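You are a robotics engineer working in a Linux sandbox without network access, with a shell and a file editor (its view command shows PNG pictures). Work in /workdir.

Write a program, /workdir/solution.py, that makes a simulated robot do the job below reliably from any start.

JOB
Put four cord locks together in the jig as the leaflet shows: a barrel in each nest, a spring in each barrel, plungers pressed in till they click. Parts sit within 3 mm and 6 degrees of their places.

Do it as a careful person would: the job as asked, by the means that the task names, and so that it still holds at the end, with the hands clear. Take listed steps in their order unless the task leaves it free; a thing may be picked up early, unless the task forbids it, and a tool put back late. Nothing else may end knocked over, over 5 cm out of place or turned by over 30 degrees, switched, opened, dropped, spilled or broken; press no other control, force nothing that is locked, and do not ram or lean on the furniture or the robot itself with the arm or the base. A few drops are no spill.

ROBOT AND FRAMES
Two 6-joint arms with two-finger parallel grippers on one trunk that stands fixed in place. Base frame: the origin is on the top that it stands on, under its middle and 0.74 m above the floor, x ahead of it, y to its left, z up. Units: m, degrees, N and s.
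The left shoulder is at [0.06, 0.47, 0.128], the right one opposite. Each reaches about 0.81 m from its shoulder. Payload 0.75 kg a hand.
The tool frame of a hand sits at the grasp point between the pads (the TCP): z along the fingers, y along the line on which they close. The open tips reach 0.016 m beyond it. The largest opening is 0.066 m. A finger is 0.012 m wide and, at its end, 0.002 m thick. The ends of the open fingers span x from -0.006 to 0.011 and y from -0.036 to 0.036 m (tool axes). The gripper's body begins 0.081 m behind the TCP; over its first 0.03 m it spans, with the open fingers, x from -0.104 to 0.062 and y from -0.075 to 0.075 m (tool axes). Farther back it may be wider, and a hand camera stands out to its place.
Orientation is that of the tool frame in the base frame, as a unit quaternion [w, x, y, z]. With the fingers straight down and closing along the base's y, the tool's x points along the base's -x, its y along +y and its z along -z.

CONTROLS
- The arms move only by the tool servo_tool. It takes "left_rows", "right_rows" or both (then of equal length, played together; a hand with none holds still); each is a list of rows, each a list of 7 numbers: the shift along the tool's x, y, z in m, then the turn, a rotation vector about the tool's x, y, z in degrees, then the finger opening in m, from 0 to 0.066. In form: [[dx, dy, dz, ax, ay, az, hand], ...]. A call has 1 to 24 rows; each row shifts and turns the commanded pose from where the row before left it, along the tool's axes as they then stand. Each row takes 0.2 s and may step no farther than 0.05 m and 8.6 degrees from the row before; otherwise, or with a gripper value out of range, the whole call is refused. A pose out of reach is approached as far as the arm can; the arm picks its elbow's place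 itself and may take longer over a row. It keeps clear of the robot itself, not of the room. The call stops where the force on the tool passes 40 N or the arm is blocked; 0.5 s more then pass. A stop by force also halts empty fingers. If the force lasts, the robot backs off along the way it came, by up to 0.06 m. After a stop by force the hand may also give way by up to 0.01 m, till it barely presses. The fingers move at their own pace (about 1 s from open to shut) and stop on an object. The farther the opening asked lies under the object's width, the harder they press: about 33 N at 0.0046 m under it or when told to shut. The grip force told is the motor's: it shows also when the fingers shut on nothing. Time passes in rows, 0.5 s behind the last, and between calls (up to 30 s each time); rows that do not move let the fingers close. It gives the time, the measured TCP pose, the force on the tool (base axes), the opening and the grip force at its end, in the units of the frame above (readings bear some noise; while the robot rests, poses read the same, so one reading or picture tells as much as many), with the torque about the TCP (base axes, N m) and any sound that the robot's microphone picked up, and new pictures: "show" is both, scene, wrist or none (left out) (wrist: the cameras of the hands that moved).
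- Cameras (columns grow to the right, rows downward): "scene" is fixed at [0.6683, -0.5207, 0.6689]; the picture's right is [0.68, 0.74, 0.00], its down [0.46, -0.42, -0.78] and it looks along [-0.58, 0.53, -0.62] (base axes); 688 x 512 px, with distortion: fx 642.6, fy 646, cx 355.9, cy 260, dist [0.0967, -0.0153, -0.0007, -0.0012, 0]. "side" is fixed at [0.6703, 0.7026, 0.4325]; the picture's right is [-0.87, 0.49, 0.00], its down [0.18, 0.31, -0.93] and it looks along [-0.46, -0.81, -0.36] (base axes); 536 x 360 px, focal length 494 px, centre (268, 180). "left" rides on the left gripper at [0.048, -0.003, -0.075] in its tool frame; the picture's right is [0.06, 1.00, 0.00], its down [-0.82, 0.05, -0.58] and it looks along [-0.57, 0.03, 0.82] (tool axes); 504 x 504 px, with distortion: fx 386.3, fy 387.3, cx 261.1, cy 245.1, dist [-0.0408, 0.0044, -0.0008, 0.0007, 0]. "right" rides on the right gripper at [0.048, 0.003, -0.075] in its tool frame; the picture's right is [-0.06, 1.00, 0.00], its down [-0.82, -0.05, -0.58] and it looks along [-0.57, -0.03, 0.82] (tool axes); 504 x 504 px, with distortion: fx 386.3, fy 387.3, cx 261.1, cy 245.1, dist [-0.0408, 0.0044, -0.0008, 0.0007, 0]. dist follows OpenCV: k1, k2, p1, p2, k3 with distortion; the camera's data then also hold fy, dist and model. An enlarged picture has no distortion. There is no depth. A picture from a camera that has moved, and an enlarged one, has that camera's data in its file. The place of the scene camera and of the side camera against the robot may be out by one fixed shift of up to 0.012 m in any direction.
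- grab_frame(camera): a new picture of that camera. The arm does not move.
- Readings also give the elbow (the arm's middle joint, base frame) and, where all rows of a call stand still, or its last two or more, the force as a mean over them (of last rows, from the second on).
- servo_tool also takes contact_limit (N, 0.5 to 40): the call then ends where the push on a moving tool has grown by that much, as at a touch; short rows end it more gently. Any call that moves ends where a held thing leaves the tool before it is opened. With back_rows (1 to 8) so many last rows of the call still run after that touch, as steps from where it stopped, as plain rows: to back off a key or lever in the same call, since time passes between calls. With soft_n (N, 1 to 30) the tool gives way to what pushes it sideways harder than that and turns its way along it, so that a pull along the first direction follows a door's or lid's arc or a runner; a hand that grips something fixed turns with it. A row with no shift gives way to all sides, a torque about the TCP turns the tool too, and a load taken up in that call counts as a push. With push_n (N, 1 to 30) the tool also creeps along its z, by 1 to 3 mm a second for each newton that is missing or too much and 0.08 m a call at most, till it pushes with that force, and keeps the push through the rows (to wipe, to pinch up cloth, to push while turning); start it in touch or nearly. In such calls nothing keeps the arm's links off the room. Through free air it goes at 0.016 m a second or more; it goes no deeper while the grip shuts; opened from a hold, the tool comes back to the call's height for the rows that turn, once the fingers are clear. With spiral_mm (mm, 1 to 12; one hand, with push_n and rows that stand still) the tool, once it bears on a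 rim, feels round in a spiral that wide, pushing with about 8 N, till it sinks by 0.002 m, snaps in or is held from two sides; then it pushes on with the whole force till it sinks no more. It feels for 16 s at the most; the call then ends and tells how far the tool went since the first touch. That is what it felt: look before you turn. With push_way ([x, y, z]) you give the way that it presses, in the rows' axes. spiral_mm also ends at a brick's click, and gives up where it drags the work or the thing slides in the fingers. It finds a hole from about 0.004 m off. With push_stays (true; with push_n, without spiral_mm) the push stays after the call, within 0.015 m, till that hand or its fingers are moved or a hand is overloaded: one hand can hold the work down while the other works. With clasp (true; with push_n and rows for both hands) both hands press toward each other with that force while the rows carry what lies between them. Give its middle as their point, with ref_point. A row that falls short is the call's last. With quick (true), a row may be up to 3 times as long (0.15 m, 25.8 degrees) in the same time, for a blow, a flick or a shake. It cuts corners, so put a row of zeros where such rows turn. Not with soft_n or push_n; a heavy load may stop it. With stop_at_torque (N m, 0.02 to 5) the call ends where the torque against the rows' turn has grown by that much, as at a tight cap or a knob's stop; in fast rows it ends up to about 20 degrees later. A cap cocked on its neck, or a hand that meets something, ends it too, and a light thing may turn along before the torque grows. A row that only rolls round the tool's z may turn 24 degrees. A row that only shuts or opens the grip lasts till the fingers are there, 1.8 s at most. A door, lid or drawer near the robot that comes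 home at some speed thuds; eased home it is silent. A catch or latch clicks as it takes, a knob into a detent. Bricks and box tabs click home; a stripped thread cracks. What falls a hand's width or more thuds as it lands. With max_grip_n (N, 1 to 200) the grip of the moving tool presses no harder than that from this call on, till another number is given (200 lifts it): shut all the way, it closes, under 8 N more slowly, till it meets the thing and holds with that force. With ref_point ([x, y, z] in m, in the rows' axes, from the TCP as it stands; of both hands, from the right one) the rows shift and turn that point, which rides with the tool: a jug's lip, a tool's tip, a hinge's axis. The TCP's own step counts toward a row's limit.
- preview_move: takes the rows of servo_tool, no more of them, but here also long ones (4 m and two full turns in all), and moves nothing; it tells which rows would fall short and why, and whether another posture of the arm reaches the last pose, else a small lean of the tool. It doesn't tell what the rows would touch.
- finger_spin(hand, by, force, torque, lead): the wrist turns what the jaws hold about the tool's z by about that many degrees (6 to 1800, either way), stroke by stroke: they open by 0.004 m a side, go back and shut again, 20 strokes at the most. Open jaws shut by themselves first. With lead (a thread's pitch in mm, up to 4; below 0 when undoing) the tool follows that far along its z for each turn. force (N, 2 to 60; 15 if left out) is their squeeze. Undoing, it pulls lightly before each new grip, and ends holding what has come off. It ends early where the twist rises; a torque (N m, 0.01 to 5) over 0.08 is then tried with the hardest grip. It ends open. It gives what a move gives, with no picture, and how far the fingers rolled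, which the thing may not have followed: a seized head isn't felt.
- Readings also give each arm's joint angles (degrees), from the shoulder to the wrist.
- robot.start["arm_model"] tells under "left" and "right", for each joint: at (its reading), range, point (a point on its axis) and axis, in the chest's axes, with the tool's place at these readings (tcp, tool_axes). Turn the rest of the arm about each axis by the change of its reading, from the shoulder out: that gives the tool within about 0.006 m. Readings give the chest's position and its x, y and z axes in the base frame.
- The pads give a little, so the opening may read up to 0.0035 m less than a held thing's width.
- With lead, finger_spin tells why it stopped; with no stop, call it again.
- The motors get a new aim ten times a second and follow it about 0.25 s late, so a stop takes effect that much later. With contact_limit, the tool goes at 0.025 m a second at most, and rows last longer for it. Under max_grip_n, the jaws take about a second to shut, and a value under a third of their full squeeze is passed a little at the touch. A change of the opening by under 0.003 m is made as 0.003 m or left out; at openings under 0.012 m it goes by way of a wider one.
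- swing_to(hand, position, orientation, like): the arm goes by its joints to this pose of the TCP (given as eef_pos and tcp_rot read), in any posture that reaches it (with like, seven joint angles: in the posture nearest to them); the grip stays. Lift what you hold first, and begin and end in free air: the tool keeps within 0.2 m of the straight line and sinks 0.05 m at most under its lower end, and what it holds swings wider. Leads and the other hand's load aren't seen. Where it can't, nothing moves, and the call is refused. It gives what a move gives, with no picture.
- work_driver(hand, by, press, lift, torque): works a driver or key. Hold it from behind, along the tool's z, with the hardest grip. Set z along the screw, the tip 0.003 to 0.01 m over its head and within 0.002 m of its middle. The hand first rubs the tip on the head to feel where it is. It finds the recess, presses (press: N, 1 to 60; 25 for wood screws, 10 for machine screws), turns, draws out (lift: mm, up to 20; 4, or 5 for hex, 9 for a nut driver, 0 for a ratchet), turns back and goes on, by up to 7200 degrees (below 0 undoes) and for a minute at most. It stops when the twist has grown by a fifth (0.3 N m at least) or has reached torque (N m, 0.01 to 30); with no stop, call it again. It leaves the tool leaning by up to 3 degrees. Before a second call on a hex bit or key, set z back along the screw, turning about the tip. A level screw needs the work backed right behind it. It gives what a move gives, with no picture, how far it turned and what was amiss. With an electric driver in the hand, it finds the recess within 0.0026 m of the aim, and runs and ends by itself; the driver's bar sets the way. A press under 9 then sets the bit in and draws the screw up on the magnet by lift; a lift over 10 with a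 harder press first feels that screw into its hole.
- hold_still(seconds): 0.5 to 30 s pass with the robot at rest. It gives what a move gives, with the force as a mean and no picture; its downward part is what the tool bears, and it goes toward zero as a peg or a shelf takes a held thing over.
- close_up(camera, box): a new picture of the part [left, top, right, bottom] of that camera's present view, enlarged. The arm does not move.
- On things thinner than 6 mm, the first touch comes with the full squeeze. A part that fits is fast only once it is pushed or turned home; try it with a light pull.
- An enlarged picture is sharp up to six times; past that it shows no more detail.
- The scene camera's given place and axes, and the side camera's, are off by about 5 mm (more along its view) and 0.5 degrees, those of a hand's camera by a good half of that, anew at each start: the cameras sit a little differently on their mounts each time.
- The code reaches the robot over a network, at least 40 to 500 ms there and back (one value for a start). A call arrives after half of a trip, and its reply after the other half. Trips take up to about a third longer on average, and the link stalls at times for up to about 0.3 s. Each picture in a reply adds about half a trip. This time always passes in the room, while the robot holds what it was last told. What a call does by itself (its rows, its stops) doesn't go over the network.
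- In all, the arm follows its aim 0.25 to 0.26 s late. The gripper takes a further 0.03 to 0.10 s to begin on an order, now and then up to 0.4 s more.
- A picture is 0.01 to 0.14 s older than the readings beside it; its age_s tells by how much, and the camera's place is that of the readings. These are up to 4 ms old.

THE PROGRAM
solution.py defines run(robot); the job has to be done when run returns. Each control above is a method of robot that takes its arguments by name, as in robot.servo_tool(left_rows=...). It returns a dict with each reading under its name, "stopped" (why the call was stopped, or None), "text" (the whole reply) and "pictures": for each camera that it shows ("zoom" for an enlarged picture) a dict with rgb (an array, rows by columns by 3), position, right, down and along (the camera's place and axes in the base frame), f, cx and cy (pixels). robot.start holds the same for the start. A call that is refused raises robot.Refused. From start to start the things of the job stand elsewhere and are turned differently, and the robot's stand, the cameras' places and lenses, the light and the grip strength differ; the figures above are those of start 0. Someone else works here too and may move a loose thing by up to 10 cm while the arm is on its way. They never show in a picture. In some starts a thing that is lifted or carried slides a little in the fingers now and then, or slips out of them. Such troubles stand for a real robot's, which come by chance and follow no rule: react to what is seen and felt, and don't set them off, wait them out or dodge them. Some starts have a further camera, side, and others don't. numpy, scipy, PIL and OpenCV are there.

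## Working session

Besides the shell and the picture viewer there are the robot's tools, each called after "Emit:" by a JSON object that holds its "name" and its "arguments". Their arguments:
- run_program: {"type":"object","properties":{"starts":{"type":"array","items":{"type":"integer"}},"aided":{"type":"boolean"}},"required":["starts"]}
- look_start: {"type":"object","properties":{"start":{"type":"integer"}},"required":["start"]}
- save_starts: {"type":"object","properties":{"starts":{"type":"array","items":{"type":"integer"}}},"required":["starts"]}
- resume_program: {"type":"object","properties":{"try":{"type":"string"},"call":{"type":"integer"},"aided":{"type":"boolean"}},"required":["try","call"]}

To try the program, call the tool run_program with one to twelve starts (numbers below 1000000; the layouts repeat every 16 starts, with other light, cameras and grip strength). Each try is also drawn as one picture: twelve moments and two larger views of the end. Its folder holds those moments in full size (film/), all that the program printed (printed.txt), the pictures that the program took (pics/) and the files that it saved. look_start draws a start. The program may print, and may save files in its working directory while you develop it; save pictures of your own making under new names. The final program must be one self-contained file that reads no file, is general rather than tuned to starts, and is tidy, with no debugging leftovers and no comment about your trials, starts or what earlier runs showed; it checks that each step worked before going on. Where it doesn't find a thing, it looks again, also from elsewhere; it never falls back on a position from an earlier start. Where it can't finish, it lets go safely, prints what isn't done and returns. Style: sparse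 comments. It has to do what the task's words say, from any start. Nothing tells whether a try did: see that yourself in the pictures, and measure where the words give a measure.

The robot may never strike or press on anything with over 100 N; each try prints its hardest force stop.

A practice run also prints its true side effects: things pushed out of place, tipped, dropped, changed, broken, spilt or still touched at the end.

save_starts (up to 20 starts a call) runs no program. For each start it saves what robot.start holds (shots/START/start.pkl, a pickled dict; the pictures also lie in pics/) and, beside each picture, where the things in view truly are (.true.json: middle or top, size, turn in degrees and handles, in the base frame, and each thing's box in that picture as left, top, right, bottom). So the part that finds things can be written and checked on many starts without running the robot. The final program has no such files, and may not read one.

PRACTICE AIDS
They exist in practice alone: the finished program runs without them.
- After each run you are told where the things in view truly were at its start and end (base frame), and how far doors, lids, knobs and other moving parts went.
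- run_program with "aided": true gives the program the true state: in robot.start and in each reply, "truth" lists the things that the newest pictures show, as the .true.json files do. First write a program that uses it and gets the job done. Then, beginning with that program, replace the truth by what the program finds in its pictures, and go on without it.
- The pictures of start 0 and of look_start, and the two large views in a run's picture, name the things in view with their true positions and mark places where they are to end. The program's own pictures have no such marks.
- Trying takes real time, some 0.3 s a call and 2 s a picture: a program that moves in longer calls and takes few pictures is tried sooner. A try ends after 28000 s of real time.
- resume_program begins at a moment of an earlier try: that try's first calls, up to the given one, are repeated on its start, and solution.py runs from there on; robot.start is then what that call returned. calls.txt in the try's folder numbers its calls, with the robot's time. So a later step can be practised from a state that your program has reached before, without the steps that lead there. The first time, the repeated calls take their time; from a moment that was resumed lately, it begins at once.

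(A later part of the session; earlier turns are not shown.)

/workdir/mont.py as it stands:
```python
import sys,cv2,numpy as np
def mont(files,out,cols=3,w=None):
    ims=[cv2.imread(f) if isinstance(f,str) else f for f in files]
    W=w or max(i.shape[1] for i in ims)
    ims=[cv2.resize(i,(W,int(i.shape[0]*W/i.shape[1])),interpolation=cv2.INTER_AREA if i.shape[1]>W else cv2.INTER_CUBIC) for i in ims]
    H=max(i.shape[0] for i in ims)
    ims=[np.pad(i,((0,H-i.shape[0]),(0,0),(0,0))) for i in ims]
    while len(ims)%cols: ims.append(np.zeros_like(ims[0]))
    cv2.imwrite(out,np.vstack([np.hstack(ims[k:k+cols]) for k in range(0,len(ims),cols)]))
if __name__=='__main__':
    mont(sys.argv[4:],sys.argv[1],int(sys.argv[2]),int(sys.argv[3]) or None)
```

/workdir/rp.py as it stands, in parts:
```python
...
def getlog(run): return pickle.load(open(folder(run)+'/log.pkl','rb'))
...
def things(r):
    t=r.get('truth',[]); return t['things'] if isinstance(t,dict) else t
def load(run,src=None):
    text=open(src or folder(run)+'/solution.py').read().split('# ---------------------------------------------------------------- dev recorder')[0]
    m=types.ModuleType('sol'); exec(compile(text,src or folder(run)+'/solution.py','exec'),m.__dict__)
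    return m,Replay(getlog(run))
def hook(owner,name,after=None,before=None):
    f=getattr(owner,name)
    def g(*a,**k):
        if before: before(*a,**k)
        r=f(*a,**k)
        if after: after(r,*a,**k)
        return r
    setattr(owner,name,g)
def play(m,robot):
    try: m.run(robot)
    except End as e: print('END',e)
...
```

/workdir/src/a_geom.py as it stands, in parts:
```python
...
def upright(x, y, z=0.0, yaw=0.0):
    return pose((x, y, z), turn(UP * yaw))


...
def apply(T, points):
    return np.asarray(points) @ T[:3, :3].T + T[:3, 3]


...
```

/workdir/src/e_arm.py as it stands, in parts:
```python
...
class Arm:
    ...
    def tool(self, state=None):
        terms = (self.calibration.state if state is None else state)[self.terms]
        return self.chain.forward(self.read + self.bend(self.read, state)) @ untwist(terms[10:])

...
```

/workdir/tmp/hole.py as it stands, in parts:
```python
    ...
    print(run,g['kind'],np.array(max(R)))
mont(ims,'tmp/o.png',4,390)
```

```bash
cd /workdir && cat src/i_work.py; cat rp.py; cat build.sh; cat rec.py
```

```text
# ---------------------------------------------------------------- the job

def grasps(kind, standing):
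    """Tool poses in a part's frame, each with the width between the fingers."""
    tilts = np.array([0, 8, 16, 24, 32, 40] if standing else [35, 45, 55, 125, 135, 145]) * DEG
    for heading in np.arange(0, 360, 15 if kind.round else 90) * DEG:
        for tilt in np.unique([tilts, -tilts]):
            R = about('z', heading) @ DOWN @ about('y', tilt)
            spot = UP * kind.hold - R @ (PAD if standing else PAD + 2 * MM * UP)
            yield pose(spot, R), 2 * kind.half[int(abs(np.cos(heading)) > 0.5)]


def tilt_of(tools):
    return np.arccos(np.clip(-tools[..., 2, 2], -1, 1))


class Plan:
    """How to take a part: the arm, the tool's pose in the part's frame and the grip's width."""

    def __init__(self, cost, arm=None, part=None, grasp=None, width=None):
        self.cost, self.arm, self.part, self.grasp, self.width = cost, arm, part, grasp, width


class Job(Bench):
    HOVER, SLACK, SQUEEZE = 45 * MM, 12 * MM, 1.25 * MM

    # ------------------------------------------------------------ planning

    def effort(self, arm, tools, width, skip):
        """What it costs to work at each tool pose, coming from above; endless where there is no room."""
        cost, some = np.full(len(tools), np.inf), tilt_of(tools) < 58 * DEG
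        if some.any():
            points, posts = hand_points(width + self.SLACK), self.posts(skip)
            lifted = [tools[some] + pose(UP * lift) - np.eye(4) for lift in (0, 0.015, self.HOVER)]
            room = np.min([self.room.clearance(arm, arm.joints(T), points, posts) for T in lifted], axis=0)
            cost[some] = np.where(room > 0, 6 * np.clip(1 - room / (6 * MM), 0, 1) ** 2, np.inf)
        return cost + (tilt_of(tools) / (16 * DEG)) ** 2

    def to_nest(self, arm, kind, holds, width, number):
        """Turns of the part about the nest's axis, and for each the cost of putting it in with each hold."""
        nest = self.calibration.jig() @ NESTS[number]
        spins = [upright(0, 0, 0, yaw) for yaw in np.arange(0, 360, 90 if kind.round else 180) * DEG]
        costs = []
        for spin in spins:
            tools = shifted(nest @ spin, UP * kind.release) @ holds
            across, over = 1 - (tools[:, :3, 1] @ nest[:3, 0]) ** 2, np.maximum(tools[:, 2, 0], 0)
            costs.append(np.where(tilt_of(tools) < 42 * DEG,
                                  self.effort(arm, tools, width, number) + 2 * across + 4 * over, np.inf))
        return spins, np.array(costs)

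    def plan(self, part, number, arms):
        best, options = Plan(np.inf), list(grasps(part.kind, part.standing))
        for arm, width in itertools.product(arms, sorted({width for _, width in options})):
            holds = np.array([grasp for grasp, other in options if other == width])
            tools = part.T @ holds
            cost = self.effort(arm, tools, width, part) + np.abs((arm.joints(tools) - arm.q) / arm.PACE).max(1) / 30 \
                + self.to_nest(arm, part.kind, holds, width, number)[1].min(0)
            if cost.min() < best.cost:
                best = Plan(cost.min(), arm, part, holds[cost.argmin()], width)
        return best

    # ------------------------------------------------------------ taking

    def use(self, arm):
        for other in self.arms:
            if other is not arm and not other.parked:
                self.park(other)
        arm.parked = False

    def approach(self, plan, number):
        """Hovers over the part until a close look agrees with the plan."""
        arm, kind = plan.arm, plan.part.kind
        self.use(arm)
        for _ in range(4):
            old = plan.part
            if abs(arm.grip - plan.width - self.SLACK) > MM:
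                arm.set_fingers(plan.width + self.SLACK)
            self.go(arm, arm.joints(shifted(old.T @ plan.grasp, UP * self.HOVER)))
            near = [part for part in self.see_parts(arm, self.look(arm))
                    if part.kind is kind and norm(part.middle - old.middle) < 0.025]
            if not near:
                self.parts = [part for part in self.parts if part is not old]
                raise Trouble('the %s is not where it was seen' % kind.name)
            plan = self.plan(min(near, key=lambda part: norm(part.middle - old.middle)), number, [arm])
            if not plan.arm:
                raise Trouble('no room to take the %s' % kind.name)
            gap = twist(inv(shifted(plan.part.T @ plan.grasp, UP * self.HOVER)) @ arm.tool())
            if norm(gap[:3]) < 15 * MM and norm(gap[3:]) < 20 * DEG and abs(arm.grip - plan.width - self.SLACK) < MM:
                return plan
        raise Trouble('the hand did not get over the %s' % kind.name)

    def pick(self, plan):
        arm, part, kind = plan.arm, plan.part, plan.part.kind
        tool = part.T @ plan.grasp
        arm.line(shifted(tool, UP * (part.post()[3] - tool[2, 3] + 30 * MM)))
        if arm.lower(tool, step=4 * MM) > 2 * MM:
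            raise Trouble('the fingers did not get down round the %s' % kind.name)
        arm.relax()
        hold = inv(arm.tool()) @ part.T
        arm.set_fingers(0)
        self.parts = [other for other in self.parts if other is not part]
        note('grip', kind.name, arm.opening, plan.width, tilt_of(tool) / DEG, twist(hold @ plan.grasp) / spread_of(1, 1))
        widths = 2 * kind.half
        width = widths[np.abs(widths - self.SQUEEZE - arm.opening).argmin()]
        if abs(width - self.SQUEEZE - arm.opening) > 1.6 * MM:
            arm.set_fingers(plan.width + self.SLACK)
            raise Trouble('the grip missed the %s' % kind.name)
        # The fingers square the part up; their gap tells whether it was seen a quarter turn off.
        planned = inv(plan.grasp) @ upright(0, 0, 0, 0 if width == plan.width else np.pi / 2)
        arm.load, arm.width = kind, width
        arm.hold = shifted(planned, (apply(hold, UP * kind.hold) - apply(planned, UP * kind.hold)) * (1, 0, 1))
        arm.rise(self.HOVER)

    def see_load(self, arm, view):
        """Finds how the part sits between the fingers: as it was taken, unless it has clearly slid."""
        pad = inv(arm.mount) @ pose(PAD)
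        group = [(arm.load.shape, pose(-PAD) @ arm.hold)]
        seeds = [pad @ pose((0, 0, slide), about('y', tilt)) for slide in (0, 4 * MM)
                 for tilt in np.array([0, -8, 8, -16, 16]) * DEG]
        fit = Fit(view, group, pad, spread_of((1.5, 0.7, 1.5), (0.7, 0.8, 0.7)))
        slid = search(view, group, seeds, spread_of((4, 0.7, 4), (1, 10, 1)), radius=25, prior=pad)
        note('   load', fit.support, twist(inv(pad) @ fit.T) / spread_of(1, 1), slid.support, twist(inv(pad) @ slid.T) / spread_of(1, 1))
        if slid and slid.support > fit.support + 0.05:
            fit = slid
        if fit.support < 0.35:
            raise Trouble('the %s is not seen in the hand' % arm.load.name)
        arm.hold = arm.mount @ fit.T @ group[0][1]

    # ------------------------------------------------------------ putting in

    def see_nest(self, arm, view, number):
        fit = self.see_jig(arm, view)
        if not fit:
            raise Trouble('the jig is not seen')
        return view.pose @ fit.T @ NESTS[number]

    def let_go(self, arm):
        arm.relax()
        arm.set_fingers(arm.width + self.SLACK)
        arm.load = None

    def insert(self, arm, number):
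        kind = arm.load
        spins, costs = self.to_nest(arm, kind, inv(arm.hold)[None], arm.width, number)
        spin, nest = spins[costs.argmin()], self.calibration.jig() @ NESTS[number]

        def at(height):
            return shifted(nest @ spin, UP * height) @ inv(arm.hold)

        self.go(arm, arm.joints(at(kind.rim + 18 * MM)))
        for _ in range(3):
            view = self.look(arm)
            self.see_load(arm, view)
            nest = self.see_nest(arm, view, number)
            gap = twist(inv(at(kind.rim + 16 * MM)) @ arm.tool())
            arm.line(at(kind.rim + 11 * MM))
            if norm(gap[:3]) < 8 * MM and norm(gap[3:]) < 4 * DEG:
                break
        height = kind.release + arm.lower(at(kind.release))
        note('insert', kind.name, number, height / MM, tilt_of(arm.tool()) / DEG)
        if height > kind.rim - 3.5 * MM:
            raise Trouble('the %s did not go in' % kind.name)
        if kind is PLUNGER and not arm.heard():
            arm.lower(at(kind.seat - 10 * MM), step=3 * MM, give=45 * MM)
            note('pressed', arm.heard())
        self.let_go(arm)
        arm.rise(30 * MM)
        view = self.look(arm)
        nest = self.see_nest(arm, view, number)
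        self.filled[number].append(kind)
        if kind is SPRING:
            self.go(arm, self.vantage(arm, apply(nest, UP * 0.02), 0.13, [yaw_of(arm.tool() @ pose(rotation=DOWN))], -0.5))
            self.look(arm)

    def recover(self):
        for arm in self.arms:
            if arm.load and arm.opening < arm.width - 4 * MM:
                note('lost', arm.load.name)
                arm.load = None
            if not arm.parked and arm.tool()[2, 3] < 0.08:
                arm.rise(30 * MM)

    def fill(self, kind, number):
        for attempt in range(10):
            try:
                if not any(arm.load for arm in self.arms):
                    plans = [self.plan(part, number, self.arms) for part in self.parts if part.kind is kind]
                    note('fill', kind.name, number, np.array([plan.cost for plan in plans]))
                    plan = min(plans + [Plan(np.inf)], key=lambda plan: plan.cost)
                    if not plan.arm:
                        for arm in self.arms:
                            self.use(arm)
                            self.survey(arm, (0.13, 0.2 * arm.side), 0.3, attempt > 2)
                        continue
                    self.pick(self.approach(plan, number))
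                return self.insert(next(arm for arm in self.arms if arm.load), number)
            except Trouble as trouble:
                note('TROUBLE', trouble)
                self.recover()
        raise Trouble('no %s could be put into nest %d' % (kind.name, number + 1))

    def work(self):
        for arm in self.arms:
            self.wake(arm)
        for arm in self.arms:
            self.use(arm)
            self.calibrate(arm)
            for _ in range(4):
                self.survey(arm, (0.13, 0.2 * arm.side), 0.25)
        for kind, number in itertools.product((BARREL, SPRING, PLUNGER), range(len(NESTS))):
            self.fill(kind, number)
        for arm in self.arms:
            self.park(arm)


def note(*words):
    with open('notes.txt', 'a') as file, np.printoptions(precision=2, suppress=True):
        print(*[round(float(w), 4) if isinstance(w, float) else w for w in words], file=file)


def run(robot):
    Job(robot).work()
"""replay: ns,robot=load(run[,src]); then hook and ns['run'](robot)"""
import pickle,cv2,numpy as np,sys,glob,types,time
from mont import mont
np.set_printoptions(precision=2,suppress=True,linewidth=220)
class Refused(Exception): pass
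class End(BaseException): pass
def unpack(r):
    r=dict(r); r['pictures']={k:{a:(cv2.imdecode(b,1) if a=='rgb' else b) for a,b in p.items()} for k,p in r.get('pictures',{}).items()}; return r
def folder(run): return sorted(glob.glob(f'/workdir/runs/{run}*'),key=len)[0]
def getlog(run): return pickle.load(open(folder(run)+'/log.pkl','rb'))
class Replay:
    Refused=Refused
    def __init__(s,log,strict=True): s.log=log; s.n=0; s.start=unpack(log[0][2]); s.last=s.start; s.strict=strict; s.truth=things(s.start)
    def __getattr__(s,name):
        def call(**k):
            s.n+=1
            if s.n>=len(s.log): raise End('log ends')
            n,kk,r=s.log[s.n]
            if n!=name: raise End(f'diverged at {s.n}: {name} vs {n}')
            if isinstance(r,str): raise Refused(r)
            s.last=unpack(r); return s.last
        return call
def things(r):
    t=r.get('truth',[]); return t['things'] if isinstance(t,dict) else t
def load(run,src=None):
    text=open(src or folder(run)+'/solution.py').read().split('# ---------------------------------------------------------------- dev recorder')[0]
    m=types.ModuleType('sol'); exec(compile(text,src or folder(run)+'/solution.py','exec'),m.__dict__)
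    return m,Replay(getlog(run))
def hook(owner,name,after=None,before=None):
    f=getattr(owner,name)
    def g(*a,**k):
        if before: before(*a,**k)
        r=f(*a,**k)
        if after: after(r,*a,**k)
        return r
    setattr(owner,name,g)
def play(m,robot):
    try: m.run(robot)
    except End as e: print('END',e)
def draw(m,view,items,scale=1,box=None,label='',gamma=0.8):
    im=cv2.resize((255*(view.rgb[...,::-1]/255.)**gamma).astype(np.uint8),None,fx=scale,fy=scale,interpolation=cv2.INTER_CUBIC)
    allp=[]
    for it in items:
        o=m.Outline(view,it[0],it[1],it[2] if len(it)>2 else (),spacing=3)
        px=o.pixels(it[1]); allp.append(px)
        for u,v in (px+0.5)*scale-0.5: cv2.circle(im,(int(u*16),int(v*16)),10,it[3] if len(it)>3 else (0,0,255),-1,cv2.LINE_AA,4)
    if box=='auto':
        p=np.concatenate(allp); c=(p.min(0)+p.max(0))/2; h=(p.max(0)-p.min(0)).max()/2+15
        box=[max(0,c[0]-h),max(0,c[1]-h),c[0]+h,c[1]+h]
    if box is not None: im=im[int(box[1]*scale):int(box[3]*scale),int(box[0]*scale):int(box[2]*scale)].copy()
    for k,l in enumerate(str(label).split('\n')):
        cv2.putText(im,l,(5,18+18*k),0,0.55,(0,0,0),3);cv2.putText(im,l,(5,18+18*k),0,0.55,(0,255,255),1)
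    return im
#!/bin/bash
# ./build.sh        -> dev solution.py (with recorder and dev.py extras) and lib.py ; ./build.sh final -> clean solution.py
cat src/[a-z]_*.py > lib.py
if [ "$1" = final ]; then cp lib.py solution.py; else cat lib.py $1 rec.py > solution.py; fi
python3 -m py_compile solution.py && wc -l lib.py


# ---------------------------------------------------------------- dev recorder (not in the final file)
import pickle, traceback
_run = run
class _Rec:
    def __init__(s, robot):
        s._r = robot; s.Refused = robot.Refused; s.start = robot.start; s.log = [('start', {}, s._strip(robot.start))]
    def _strip(s, r):
        r = dict(r); r['pictures'] = {k: {a: (cv2.imencode('.png', np.asarray(b))[1] if a == 'rgb' else b) for a, b in p.items()} for k, p in r.get('pictures', {}).items()}
        return r
    def __getattr__(s, name):
        def call(**k):
            try: r = getattr(s._r, name)(**k)
            except s.Refused as e:
                s.log.append((name, k, str(e))); raise
            s.log.append((name, k, s._strip(r))); return r
        return call
def run(robot):
    r = _Rec(robot)
    try: _run(r)
    except Exception: print(traceback.format_exc()[-1500:])
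    finally: pickle.dump(r.log, open('log.pkl', 'wb'))
```

```bash
cd /workdir && ls runs | tail -12; ls runs/011_start5; cat tmp/leaf.py; ./py tmp/leaf.py 011_start5 011_start2 011_start1 | head -60; cat runs/011_start5/notes.txt | grep -v lower | head -70
```

```text
008_start5
008_start6
008_start8
009_start0
009_start3
010_start0
011_start0
011_start1
011_start11
011_start14
011_start2
011_start5
calls.txt
film
film.png
log.pkl
notes.txt
pics
printed.txt
solution.py
from rp import *
import sys
for run in sys.argv[1:]:
    last=None
    for n,(nm,k,r) in enumerate(getlog(run)):
        if isinstance(r,str): print('refused',n,r); continue
        if r.get('stopped'): print(run,n,'stopped',r['stopped'])
        for t in things(r):
            if t['name']=='leaflet':
                c=(t['centre'],t['yaw'])
                if last is None or c!=last[1]: print(run,'leaflet',last and last[0],n,c)
                last=(n,c)
011_start5 leaflet None 0 ([0.328, -0.008, 0.133], -92.0)
011_start5 leaflet 40 41 ([0.321, 0.012, 0.133], -94.0)
011_start2 leaflet None 0 ([0.389, 0.012, 0.133], -86.0)
011_start2 leaflet 442 445 ([0.384, 0.022, 0.133], -86.0)
011_start2 leaflet 496 498 ([0.387, 0.009, 0.133], -87.0)
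011_start1 leaflet None 0 ([0.447, 0.153, 0.133], -79.0)
011_start1 159 stopped stopped in row 12 (left hand): the arm was blocked (upper arm on something outside); the commanded pose is now the measured one
fill barrel 0 [7.46 0.77 2.57 9.09]
grip barrel 0.0229 0.024 0.2176 [ 0.36  0.26  0.59 -0.32  0.02  0.1 ]
   load 0.7536 [-0.54  0.03  0.62  0.16 -0.07  0.01] 0.7507 [-0.55  0.02  0.63  0.24 -0.06  0.03]
insert barrel 0 0.7721 0.4723
fill barrel 1 [7.68 2.91 9.31]
TROUBLE the hand did not get over the barrel
fill barrel 1 [7.28 8.91 2.61]
grip barrel 0.02 0.021 7.6939 [ 0.4   0.73  0.15  0.02  0.03 -0.14]
   load 0.6948 [0.76 0.03 0.38 0.34 1.03 0.09] 0.7075 [0.73 0.03 0.44 0.42 1.14 0.13]
insert barrel 1 0.6396 7.3324
fill barrel 2 [7.28 8.91]
TROUBLE no room to take the barrel
fill barrel 2 [8.76  inf]
TROUBLE the barrel is not where it was seen
fill barrel 2 [inf]
fill barrel 2 [inf]
fill barrel 2 [inf]
fill barrel 2 [inf]
fill barrel 2 [inf]
fill barrel 2 [inf]
fill barrel 2 [inf]
fill barrel 2 [inf]
```

Emit:
{"name": "look_start", "arguments": {"start": 5}}

```text
time_s: 0.0
left_eef_pos: [0.2838, 0.3082, 0.3244]
left_tcp_rot: [-0.003, 0.001, 1.0, 0.003]
left_ft_force: [1.0, -0.5, 0.0]
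left_wrist_torque: [-0.04, -0.01, 0.01]
left_opening: 0.0661
left_gripper_force: 0.1
left_joint angles: [35.9, -12.7, 0.0, 85.2, 0.0, 108.1, 35.8]
left_elbow: [0.0541, 0.4749, 0.4339]
right_eef_pos: [0.3957, -0.4693, 0.2046]
right_tcp_rot: [-0.005, -0.001, 1.0, 0.0]
right_ft_force: [-0.4, 0.3, -0.2]
right_wrist_torque: [0.03, -0.04, 0.0]
right_opening: 0.0661
right_gripper_force: 0.1
right_joint angles: [0.1, -3.9, 0.0, 99.0, 0.0, 85.5, -0.1]
right_elbow: [0.099, -0.4699, 0.4311]
chest position: [-0.0001, -0.0002, 0.1281]
chest axes: [[1.0, 0.0, 0.0], [0.0, 1.0, 0.0], [0.0, 0.0, 1.0]]
pictures: runs/012_start5/pics/000_scene.png, runs/012_start5/pics/000_right.png, runs/012_start5/pics/000_left.png, runs/012_start5/pics/000_side.png
```

View /workdir/runs/012_start5/pics/000_scene.png

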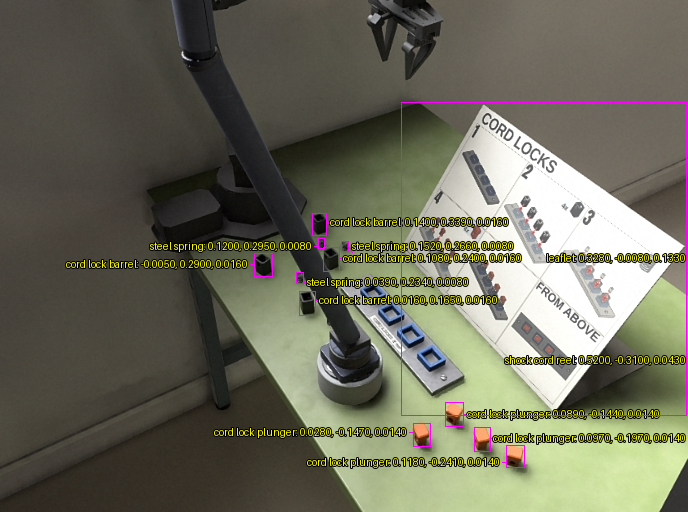

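View /workdir/runs/011_start5/film.png

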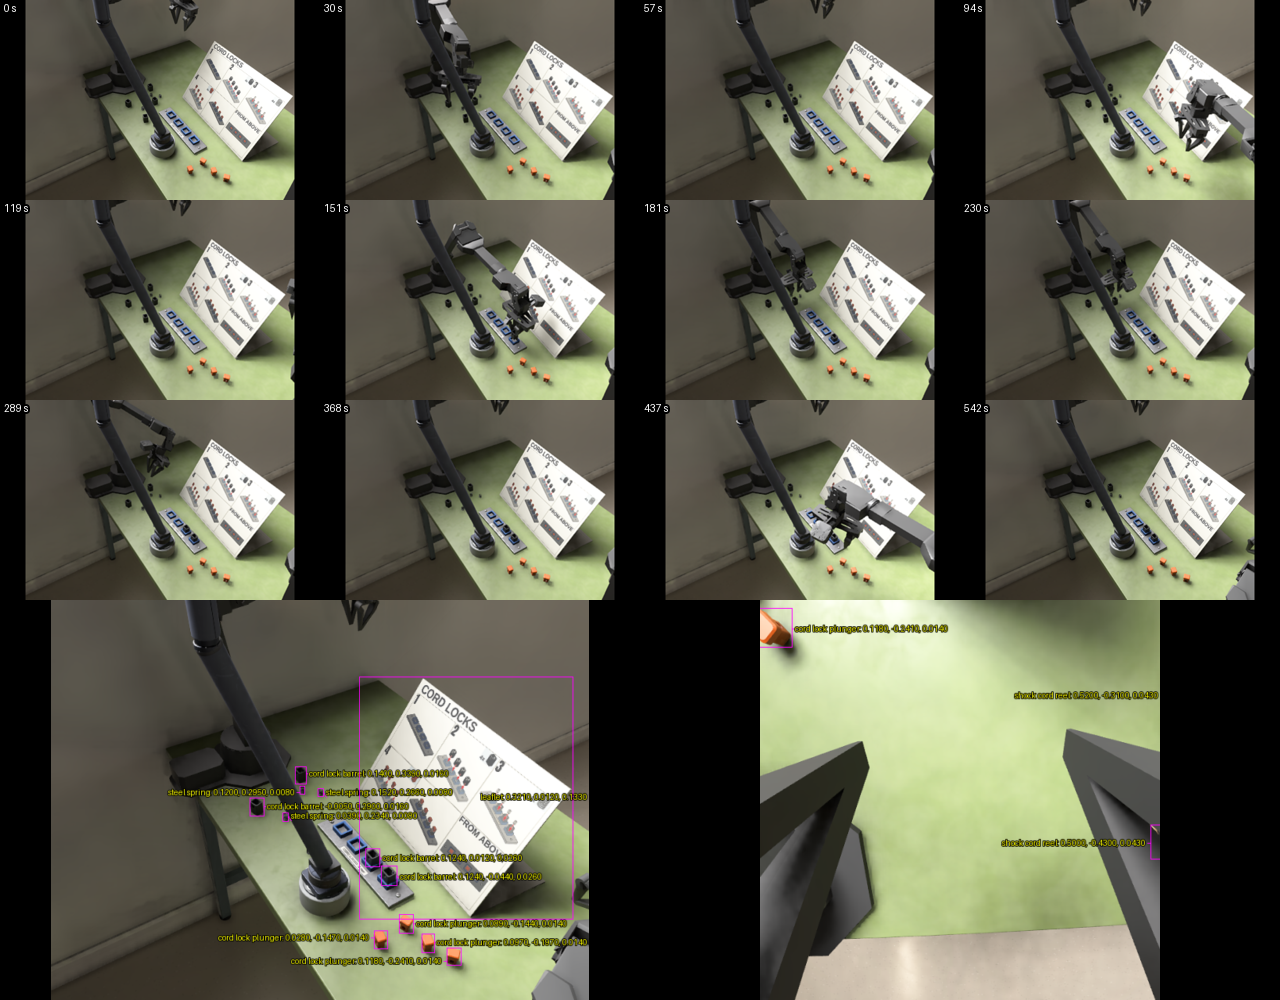

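```bash
cd /workdir && cat > tmp/calls.py <<'E'
from rp import *
import sys
log=getlog(sys.argv[1])
for n in range(int(sys.argv[2]),int(sys.argv[3])+1):
    nm,k,r=log[n]
    if isinstance(r,str): print(n,nm,'refused',r); continue
    hand='left' if 'left_rows' in k or k.get('hand')=='left' or k.get('camera')=='left' else 'right'
    print(n,nm,hand,len(k.get(hand+'_rows',[])),'t',r.get('time_s'),np.array(r[hand+'_eef_pos'])*1000,np.array(r[hand+'_joint angles']),np.array(r[hand+'_ft_force']),r.get(hand+'_opening'),r.get('stopped') or '')
E
./py tmp/calls.py 011_start5 36 44; ./py tmp/calls.py 011_start2 440 446; ./py tmp/calls.py 011_start2 494 499;  ./py tmp/calls.py 011_start1 156 160
```

```text
36 servo_tool right 13 t 86.4 [  38.8 -108.8  198.6] [ 84.3  -7.3   0.  106.3  17.7  69.8 125.6] [-1.1 -2.4 -6.4] 0.0661 
440 servo_tool left 24 t 751.7 [356.9 344.1 195.4] [ 16.9 -16.7   0.  115.9  10.9  65.3 153. ] [12.  -3.1  3.6] 0.0241 
441 servo_tool left 2 t 752.8 [356.9 344.4 195.3] [ 16.9 -16.8   0.  115.9  10.7  65.3 153.7] [ 0.5  0.2 -1.8] 0.0241 
494 servo_tool left 3 t 934.7 [356.6 444.2 320. ] [  4.5  -8.2   0.   81.6   0.7 108.3   9.3] [8.4 0.7 8.3] 0.0241 
495 servo_tool right 15 t 938.6 [ 288.1 -336.9  314.8] [ 18.5 -12.1   0.   88.3  16.8 111.3  69. ] [-2.4 -0.9 -5.2] 0.0325 
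156 servo_tool right 20 t 322.5 [ 364.4 -265.7  195.1] [ 26.3  -2.9   0.  101.2  14.5  75.6 112.5] [ 0.4 -1.1 -1. ] 0.066 Traceback (most recent call last):
  File "/workdir/tmp/calls.py", line 8, in <module>
    print(n,nm,hand,len(k.get(hand+'_rows',[])),'t',r.get('time_s'),np.array(r[hand+'_eef_pos'])*1000,np.array(r[hand+'_joint angles']),np.array(r[hand+'_ft_force']),r.get(hand+'_opening'),r.get('stopped') or '')
                                                                             ~^^^^^^^^^^^^^^^^^
KeyError: 'right_eef_pos'
Traceback (most recent call last):
  File "/workdir/tmp/calls.py", line 8, in <module>
    print(n,nm,hand,len(k.get(hand+'_rows',[])),'t',r.get('time_s'),np.array(r[hand+'_eef_pos'])*1000,np.array(r[hand+'_joint angles']),np.array(r[hand+'_ft_force']),r.get(hand+'_opening'),r.get('stopped') or '')
                                                                             ~^^^^^^^^^^^^^^^^^
KeyError: 'left_eef_pos'
Traceback (most recent call last):
  File "/workdir/tmp/calls.py", line 8, in <module>
    print(n,nm,hand,len(k.get(hand+'_rows',[])),'t',r.get('time_s'),np.array(r[hand+'_eef_pos'])*1000,np.array(r[hand+'_joint angles']),np.array(r[hand+'_ft_force']),r.get(hand+'_opening'),r.get('stopped') or '')
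                                                                             ~^^^^^^^^^^^^^^^^^
KeyError: 'right_eef_pos'
Traceback (most recent call last):
  File "/workdir/tmp/calls.py", line 8, in <module>
    print(n,nm,hand,len(k.get(hand+'_rows',[])),'t',r.get('time_s'),np.array(r[hand+'_eef_pos'])*1000,np.array(r[hand+'_joint angles']),np.array(r[hand+'_ft_force']),r.get(hand+'_opening'),r.get('stopped') or '')
                                                                             ~^^^^^^^^^^^^^^^^^
KeyError: 'right_eef_pos'
```

```bash
cd /workdir && cat > tmp/calls.py <<'E'
from rp import *
import sys
log=getlog(sys.argv[1])
for n in range(int(sys.argv[2]),int(sys.argv[3])+1):
    nm,k,r=log[n]
    if isinstance(r,str): print(n,nm,'refused',r); continue
    hand='left' if 'left_rows' in k or k.get('hand')=='left' or k.get('camera')=='left' else 'right'
    if hand+'_eef_pos' not in r: print(n,nm,hand); continue
    print(n,nm,hand,len(k.get(hand+'_rows',[])),'t',r.get('time_s'),np.array(r[hand+'_eef_pos'])*1000,np.array(r[hand+'_joint angles']),np.array(r[hand+'_ft_force']),r.get(hand+'_opening'),r.get('stopped') or '')
E
./py tmp/calls.py 011_start5 36 44; ./py tmp/calls.py 011_start2 440 446; ./py tmp/calls.py 011_start2 494 499;  ./py tmp/calls.py 011_start1 156 160; ./py -c "
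from rp import *
print([t for t in things(getlog('011_start5')[0][2]) if t['name']=='leaflet'])"; cat py
```

```text
36 servo_tool right 13 t 86.4 [  38.8 -108.8  198.6] [ 84.3  -7.3   0.  106.3  17.7  69.8 125.6] [-1.1 -2.4 -6.4] 0.0661 
37 grab_frame right
38 servo_tool right 24 t 93.7 [ 123.  -198.2  170.9] [ 68.2  -6.6   0.  110.3  12.3  88.3  93.6] [-0.7 -0.6 -7.2] 0.0661 
39 servo_tool right 24 t 99.0 [ 356.3 -263.   202.7] [ 32.  -11.6   0.  109.9   6.   62.4 165.9] [ 1.1  1.1 -0.7] 0.0661 
40 grab_frame right
41 servo_tool right 24 t 105.3 [ 148.  -186.   191.9] [ 71.7 -12.3   0.  110.5   1.7  80.2  82.2] [ 3.3  5.2 -1. ] 0.0661 
42 servo_tool right 24 t 110.7 [ -23.2 -254.   201.5] [113.6 -12.7   0.  110.7  -3.   98.9  -4.8] [-1.4  4.4 -0.8] 0.0661 
43 servo_tool right 6 t 112.5 [ -37.4 -268.   204. ] [118.9 -12.8   0.  110.7  -3.7 101.1 -15.8] [ 0.6 -2.6  0.4] 0.0661 
44 grab_frame right
440 servo_tool left 24 t 751.7 [356.9 344.1 195.4] [ 16.9 -16.7   0.  115.9  10.9  65.3 153. ] [12.  -3.1  3.6] 0.0241 
441 servo_tool left 2 t 752.8 [356.9 344.4 195.3] [ 16.9 -16.8   0.  115.9  10.7  65.3 153.7] [ 0.5  0.2 -1.8] 0.0241 
442 grab_frame left
443 servo_tool left 24 t 759.0 [355.8 444.1 318.2] [  4.7  -8.2   0.   81.8   0.5 108.5   9.7] [-10.9   0.2 -10.9] 0.0241 
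444 servo_tool left 2 t 760.0 [355.9 444.2 318.3] [  4.7  -8.1   0.   81.8   0.6 108.5   9.3] [-0.8  0.4 -3.7] 0.0241 
445 servo_tool right 14 t 763.7 [ 367.7 -258.5  205.5] [ 37.6  14.    0.   77.8  -5.9 105.   -6.6] [ 0.7 -2.4  6.6] 0.0325 
446 grab_frame right
494 servo_tool left 3 t 934.7 [356.6 444.2 320. ] [  4.5  -8.2   0.   81.6   0.7 108.3   9.3] [8.4 0.7 8.3] 0.0241 
495 servo_tool right 15 t 938.6 [ 288.1 -336.9  314.8] [ 18.5 -12.1   0.   88.3  16.8 111.3  69. ] [-2.4 -0.9 -5.2] 0.0325 
496 grab_frame right
497 servo_tool right 15 t 943.4 [ 369.4 -439.8  317.9] [  7.2  -7.8   0.   81.5  -2.5 105.    6.6] [-4.  -1.3 -4.3] 0.0325 
498 servo_tool left 16 t 947.5 [360.5 187.1 202.7] [33.7 12.7  0.  80.7 20.2 91.6 82.9] [-2.   1.6  0.3] 0.0241 
499 grab_frame left
156 servo_tool right 20 t 322.5 [ 364.4 -265.7  195.1] [ 26.3  -2.9   0.  101.2  14.5  75.6 112.5] [ 0.4 -1.1 -1. ] 0.066 
157 grab_frame right
158 servo_tool right 21 t 328.3 [ 363.8 -447.6  321. ] [  7.3  -7.1   0.   80.3  -5.  108.2   7.3] [-2.7 -0.8 -5. ] 0.066 
159 servo_tool left 24 t 331.6 [113.7 381.9 129.4] [ 108.6  -33.6    0.   147.7  -23.4   95.3 -105.1] [ 1.9 -9.8 -2.9] 0.0362 stopped in row 12 (left hand): the arm was blocked (upper arm on something outside); the commanded pose is now the measured one
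160 servo_tool left 15 t 335.7 [-38.6 177.1 203.2] [ 108.5   -9.3    0.   105.2    0.2   83.9 -158.5] [-1.2 -7.6  3.8] 0.0362 
[{'name': 'leaflet', 'centre': [0.328, -0.008, 0.133], 'size': [0.42, 0.193, 0.265], 'yaw': -92.0, 'tilt': 0, 'foot_top_z': [0.0, 0.265]}]
#!/bin/bash
PYTHONPATH=/workdir:$PYTHONPATH exec python3 "$@"
```

```bash
cd /workdir && ls shots; ls shots/3 shots/3/pics; ./py mont.py tmp/sc.png 4 400 $(for i in 0 1 2 3 4 5 6 7 8 9 10 11 12 13 14 15; do ls shots/$i/pics/*scene.png; done); ./py -c "
import pickle
L=pickle.load(open('tmp/layouts.pkl','rb'))
for k in range(16):
    print(k,[(t['name'][-7:],t['centre'],t['size'],t['yaw']) for t in L[k] if 'cord lock' not in t['name'] and 'spring' not in t['name']])
"
```

```text
0
1
10
11
12
13
14
15
2
3
4
5
6
7
8
9
shots/3:
pics
start.pkl

shots/3/pics:
000_left.json
000_left.png
000_left.true.json
000_right.json
000_right.png
000_right.true.json
000_scene.json
000_scene.png
000_scene.true.json
000_side.json
000_side.png
000_side.true.json
0 []
1 [('rd reel', [0.5, -0.43, 0.043], [0.104, 0.104, 0.086], 30.0), ('rd reel', [0.52, -0.31, 0.043], [0.104, 0.104, 0.086], 154.0), ('leaflet', [0.447, 0.153, 0.133], [0.42, 0.193, 0.265], -79.0)]
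2 [('rd reel', [0.5, -0.43, 0.043], [0.104, 0.104, 0.086], 30.0), ('rd reel', [0.52, -0.31, 0.043], [0.104, 0.104, 0.086], 154.0), ('leaflet', [0.389, 0.012, 0.133], [0.42, 0.193, 0.265], -86.0)]
3 []
4 [('rd reel', [0.5, -0.43, 0.043], [0.104, 0.104, 0.086], 30.0), ('rd reel', [0.52, -0.31, 0.043], [0.104, 0.104, 0.086], 154.0), ('leaflet', [0.417, 0.158, 0.133], [0.42, 0.193, 0.265], -104.0)]
5 [('rd reel', [0.5, -0.43, 0.043], [0.104, 0.104, 0.086], 30.0), ('rd reel', [0.52, -0.31, 0.043], [0.104, 0.104, 0.086], 154.0), ('leaflet', [0.328, -0.008, 0.133], [0.42, 0.193, 0.265], -92.0)]
6 []
7 []
8 [('rd reel', [0.5, -0.43, 0.043], [0.104, 0.104, 0.086], 30.0), ('rd reel', [0.52, -0.31, 0.043], [0.104, 0.104, 0.086], 154.0)]
9 [('rd reel', [0.5, -0.43, 0.043], [0.104, 0.104, 0.086], 30.0), ('rd reel', [0.52, -0.31, 0.043], [0.104, 0.104, 0.086], 154.0), ('leaflet', [0.454, 0.037, 0.133], [0.42, 0.193, 0.265], -96.0)]
10 []
11 []
12 [('rd reel', [0.5, -0.43, 0.043], [0.104, 0.104, 0.086], 30.0), ('rd reel', [0.52, -0.31, 0.043], [0.104, 0.104, 0.086], 154.0), ('leaflet', [0.378, 0.134, 0.133], [0.42, 0.193, 0.265], -86.0)]
13 []
14 []
15 []
```

View /workdir/tmp/sc.png

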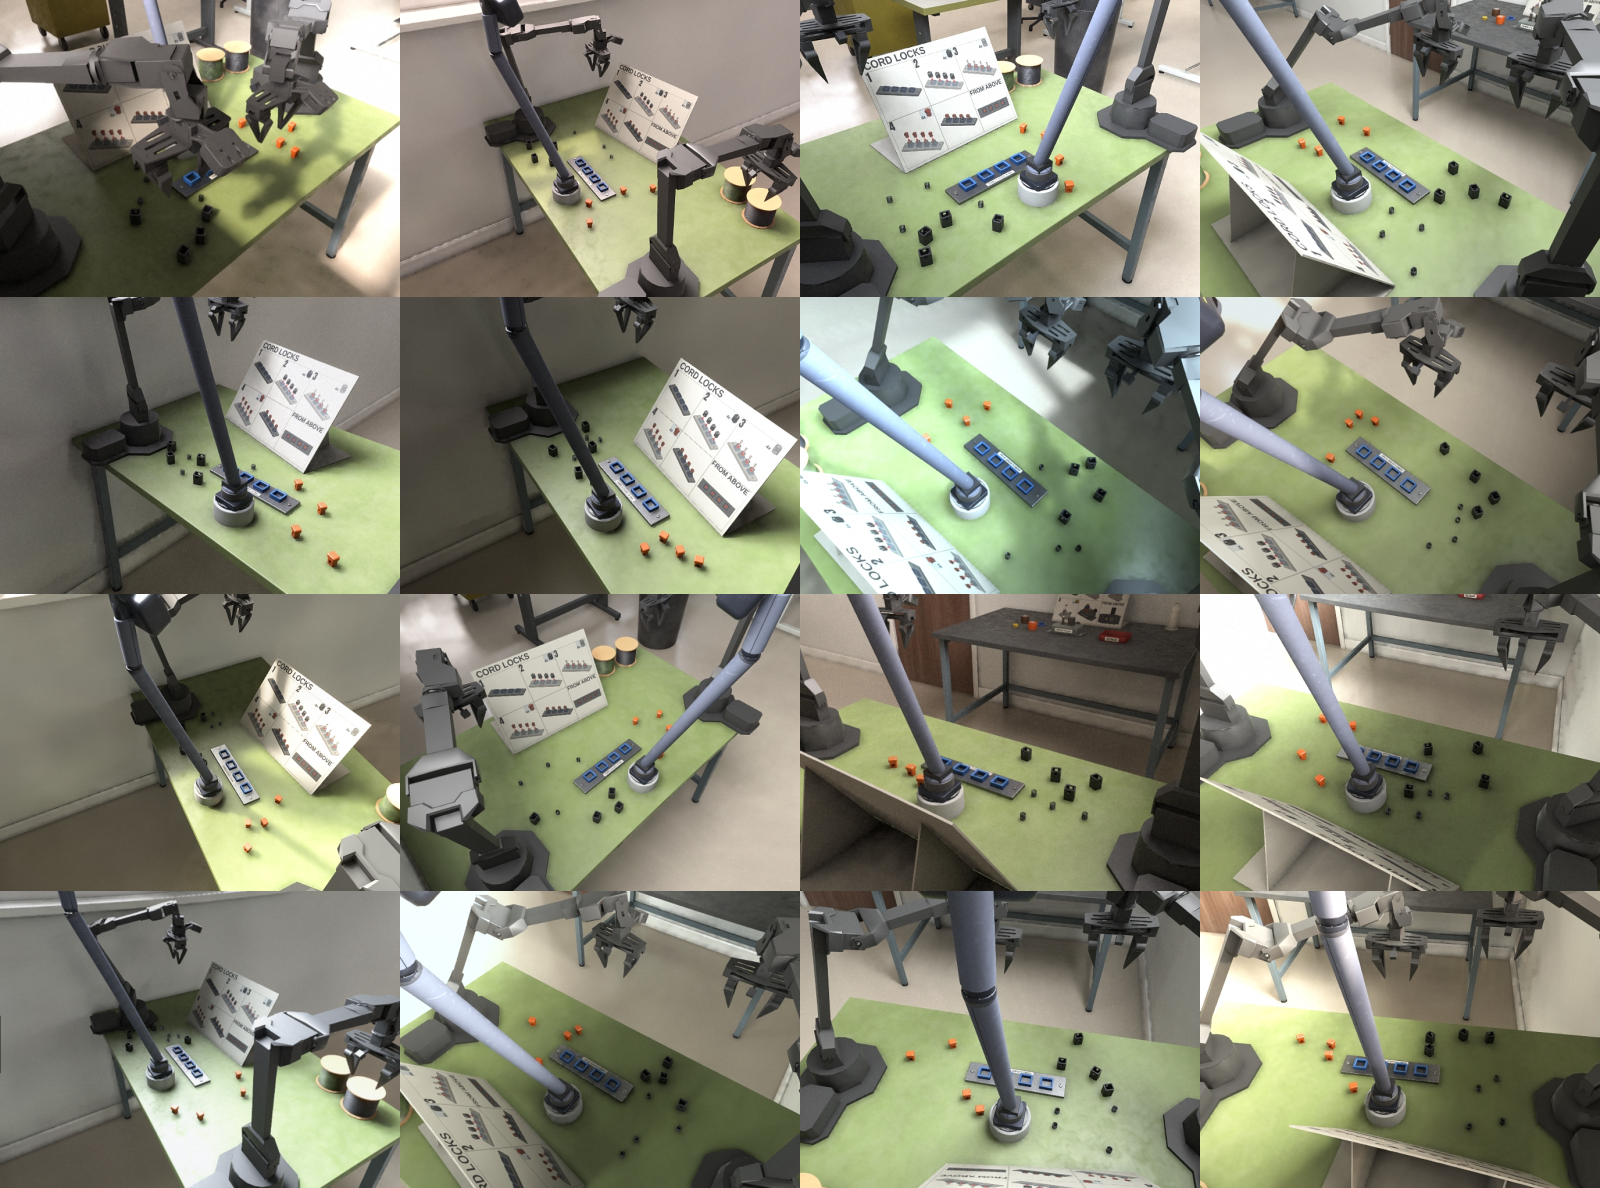

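```bash
cd /workdir && cat > tmp/map.py <<'E'
from rp import *
import sys
ims=[]
for spec in sys.argv[1:]:
    run,upto=spec.split(':'); upto=int(upto)
    m,robot=load(run); m.note=lambda *a:None
    robot.log=robot.log[:upto]
    jobs=[]; hook(m.Job,'__init__',after=lambda r,s,*a:jobs.append(s))
    play(m,robot); room=jobs[0].room
    pickle.dump((room.bare,room.looks),open(f'tmp/room_{run}_{upto}.pkl','wb'))
    im=np.where(room.bare[...,None],(60,160,60),(40,40,40)).astype(np.uint8); S=3
    im=cv2.resize(im,None,fx=S,fy=S,interpolation=cv2.INTER_NEAREST)
    def px(p): return (int((p[1]+0.6)/room.CELL*S),int((p[0]+0.3)/room.CELL*S))
    seen={}
    for nm,k,r in robot.log:
        if not isinstance(r,str):
            for t in things(r): seen.setdefault(t['name'] if t['name']=='leaflet' else (t['name'],tuple(t['centre'])),t)
    for t in seen.values():
        T=m.upright(*t['centre'][:2],0,t.get('yaw',0)*m.DEG); h=np.array(t['size'])/2
        c=m.apply(T,[(h[0]*a,h[1]*b,0) for a,b in ((1,1),(-1,1),(-1,-1),(1,-1))])
        cv2.polylines(im,[np.array([px(p) for p in c])],True,(0,0,255),1)
    for a in jobs[0].arms: cv2.circle(im,px(a.tool()[:3,3]),5,(255,255,0),2)
    cv2.putText(im,spec,(5,15),0,0.5,(0,255,255)); ims.append(im)
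cv2.imwrite('tmp/o.png',np.vstack([np.hstack(ims[i:i+2]) for i in range(0,len(ims),2)]))
E
time ./py tmp/map.py 011_start5:40 011_start5:60 011_start2:60 011_start11:60
```

```text
END log ends
END log ends
END log ends
END log ends
real	1m5.021s
user	1m7.615s
sys	0m0.559s
```

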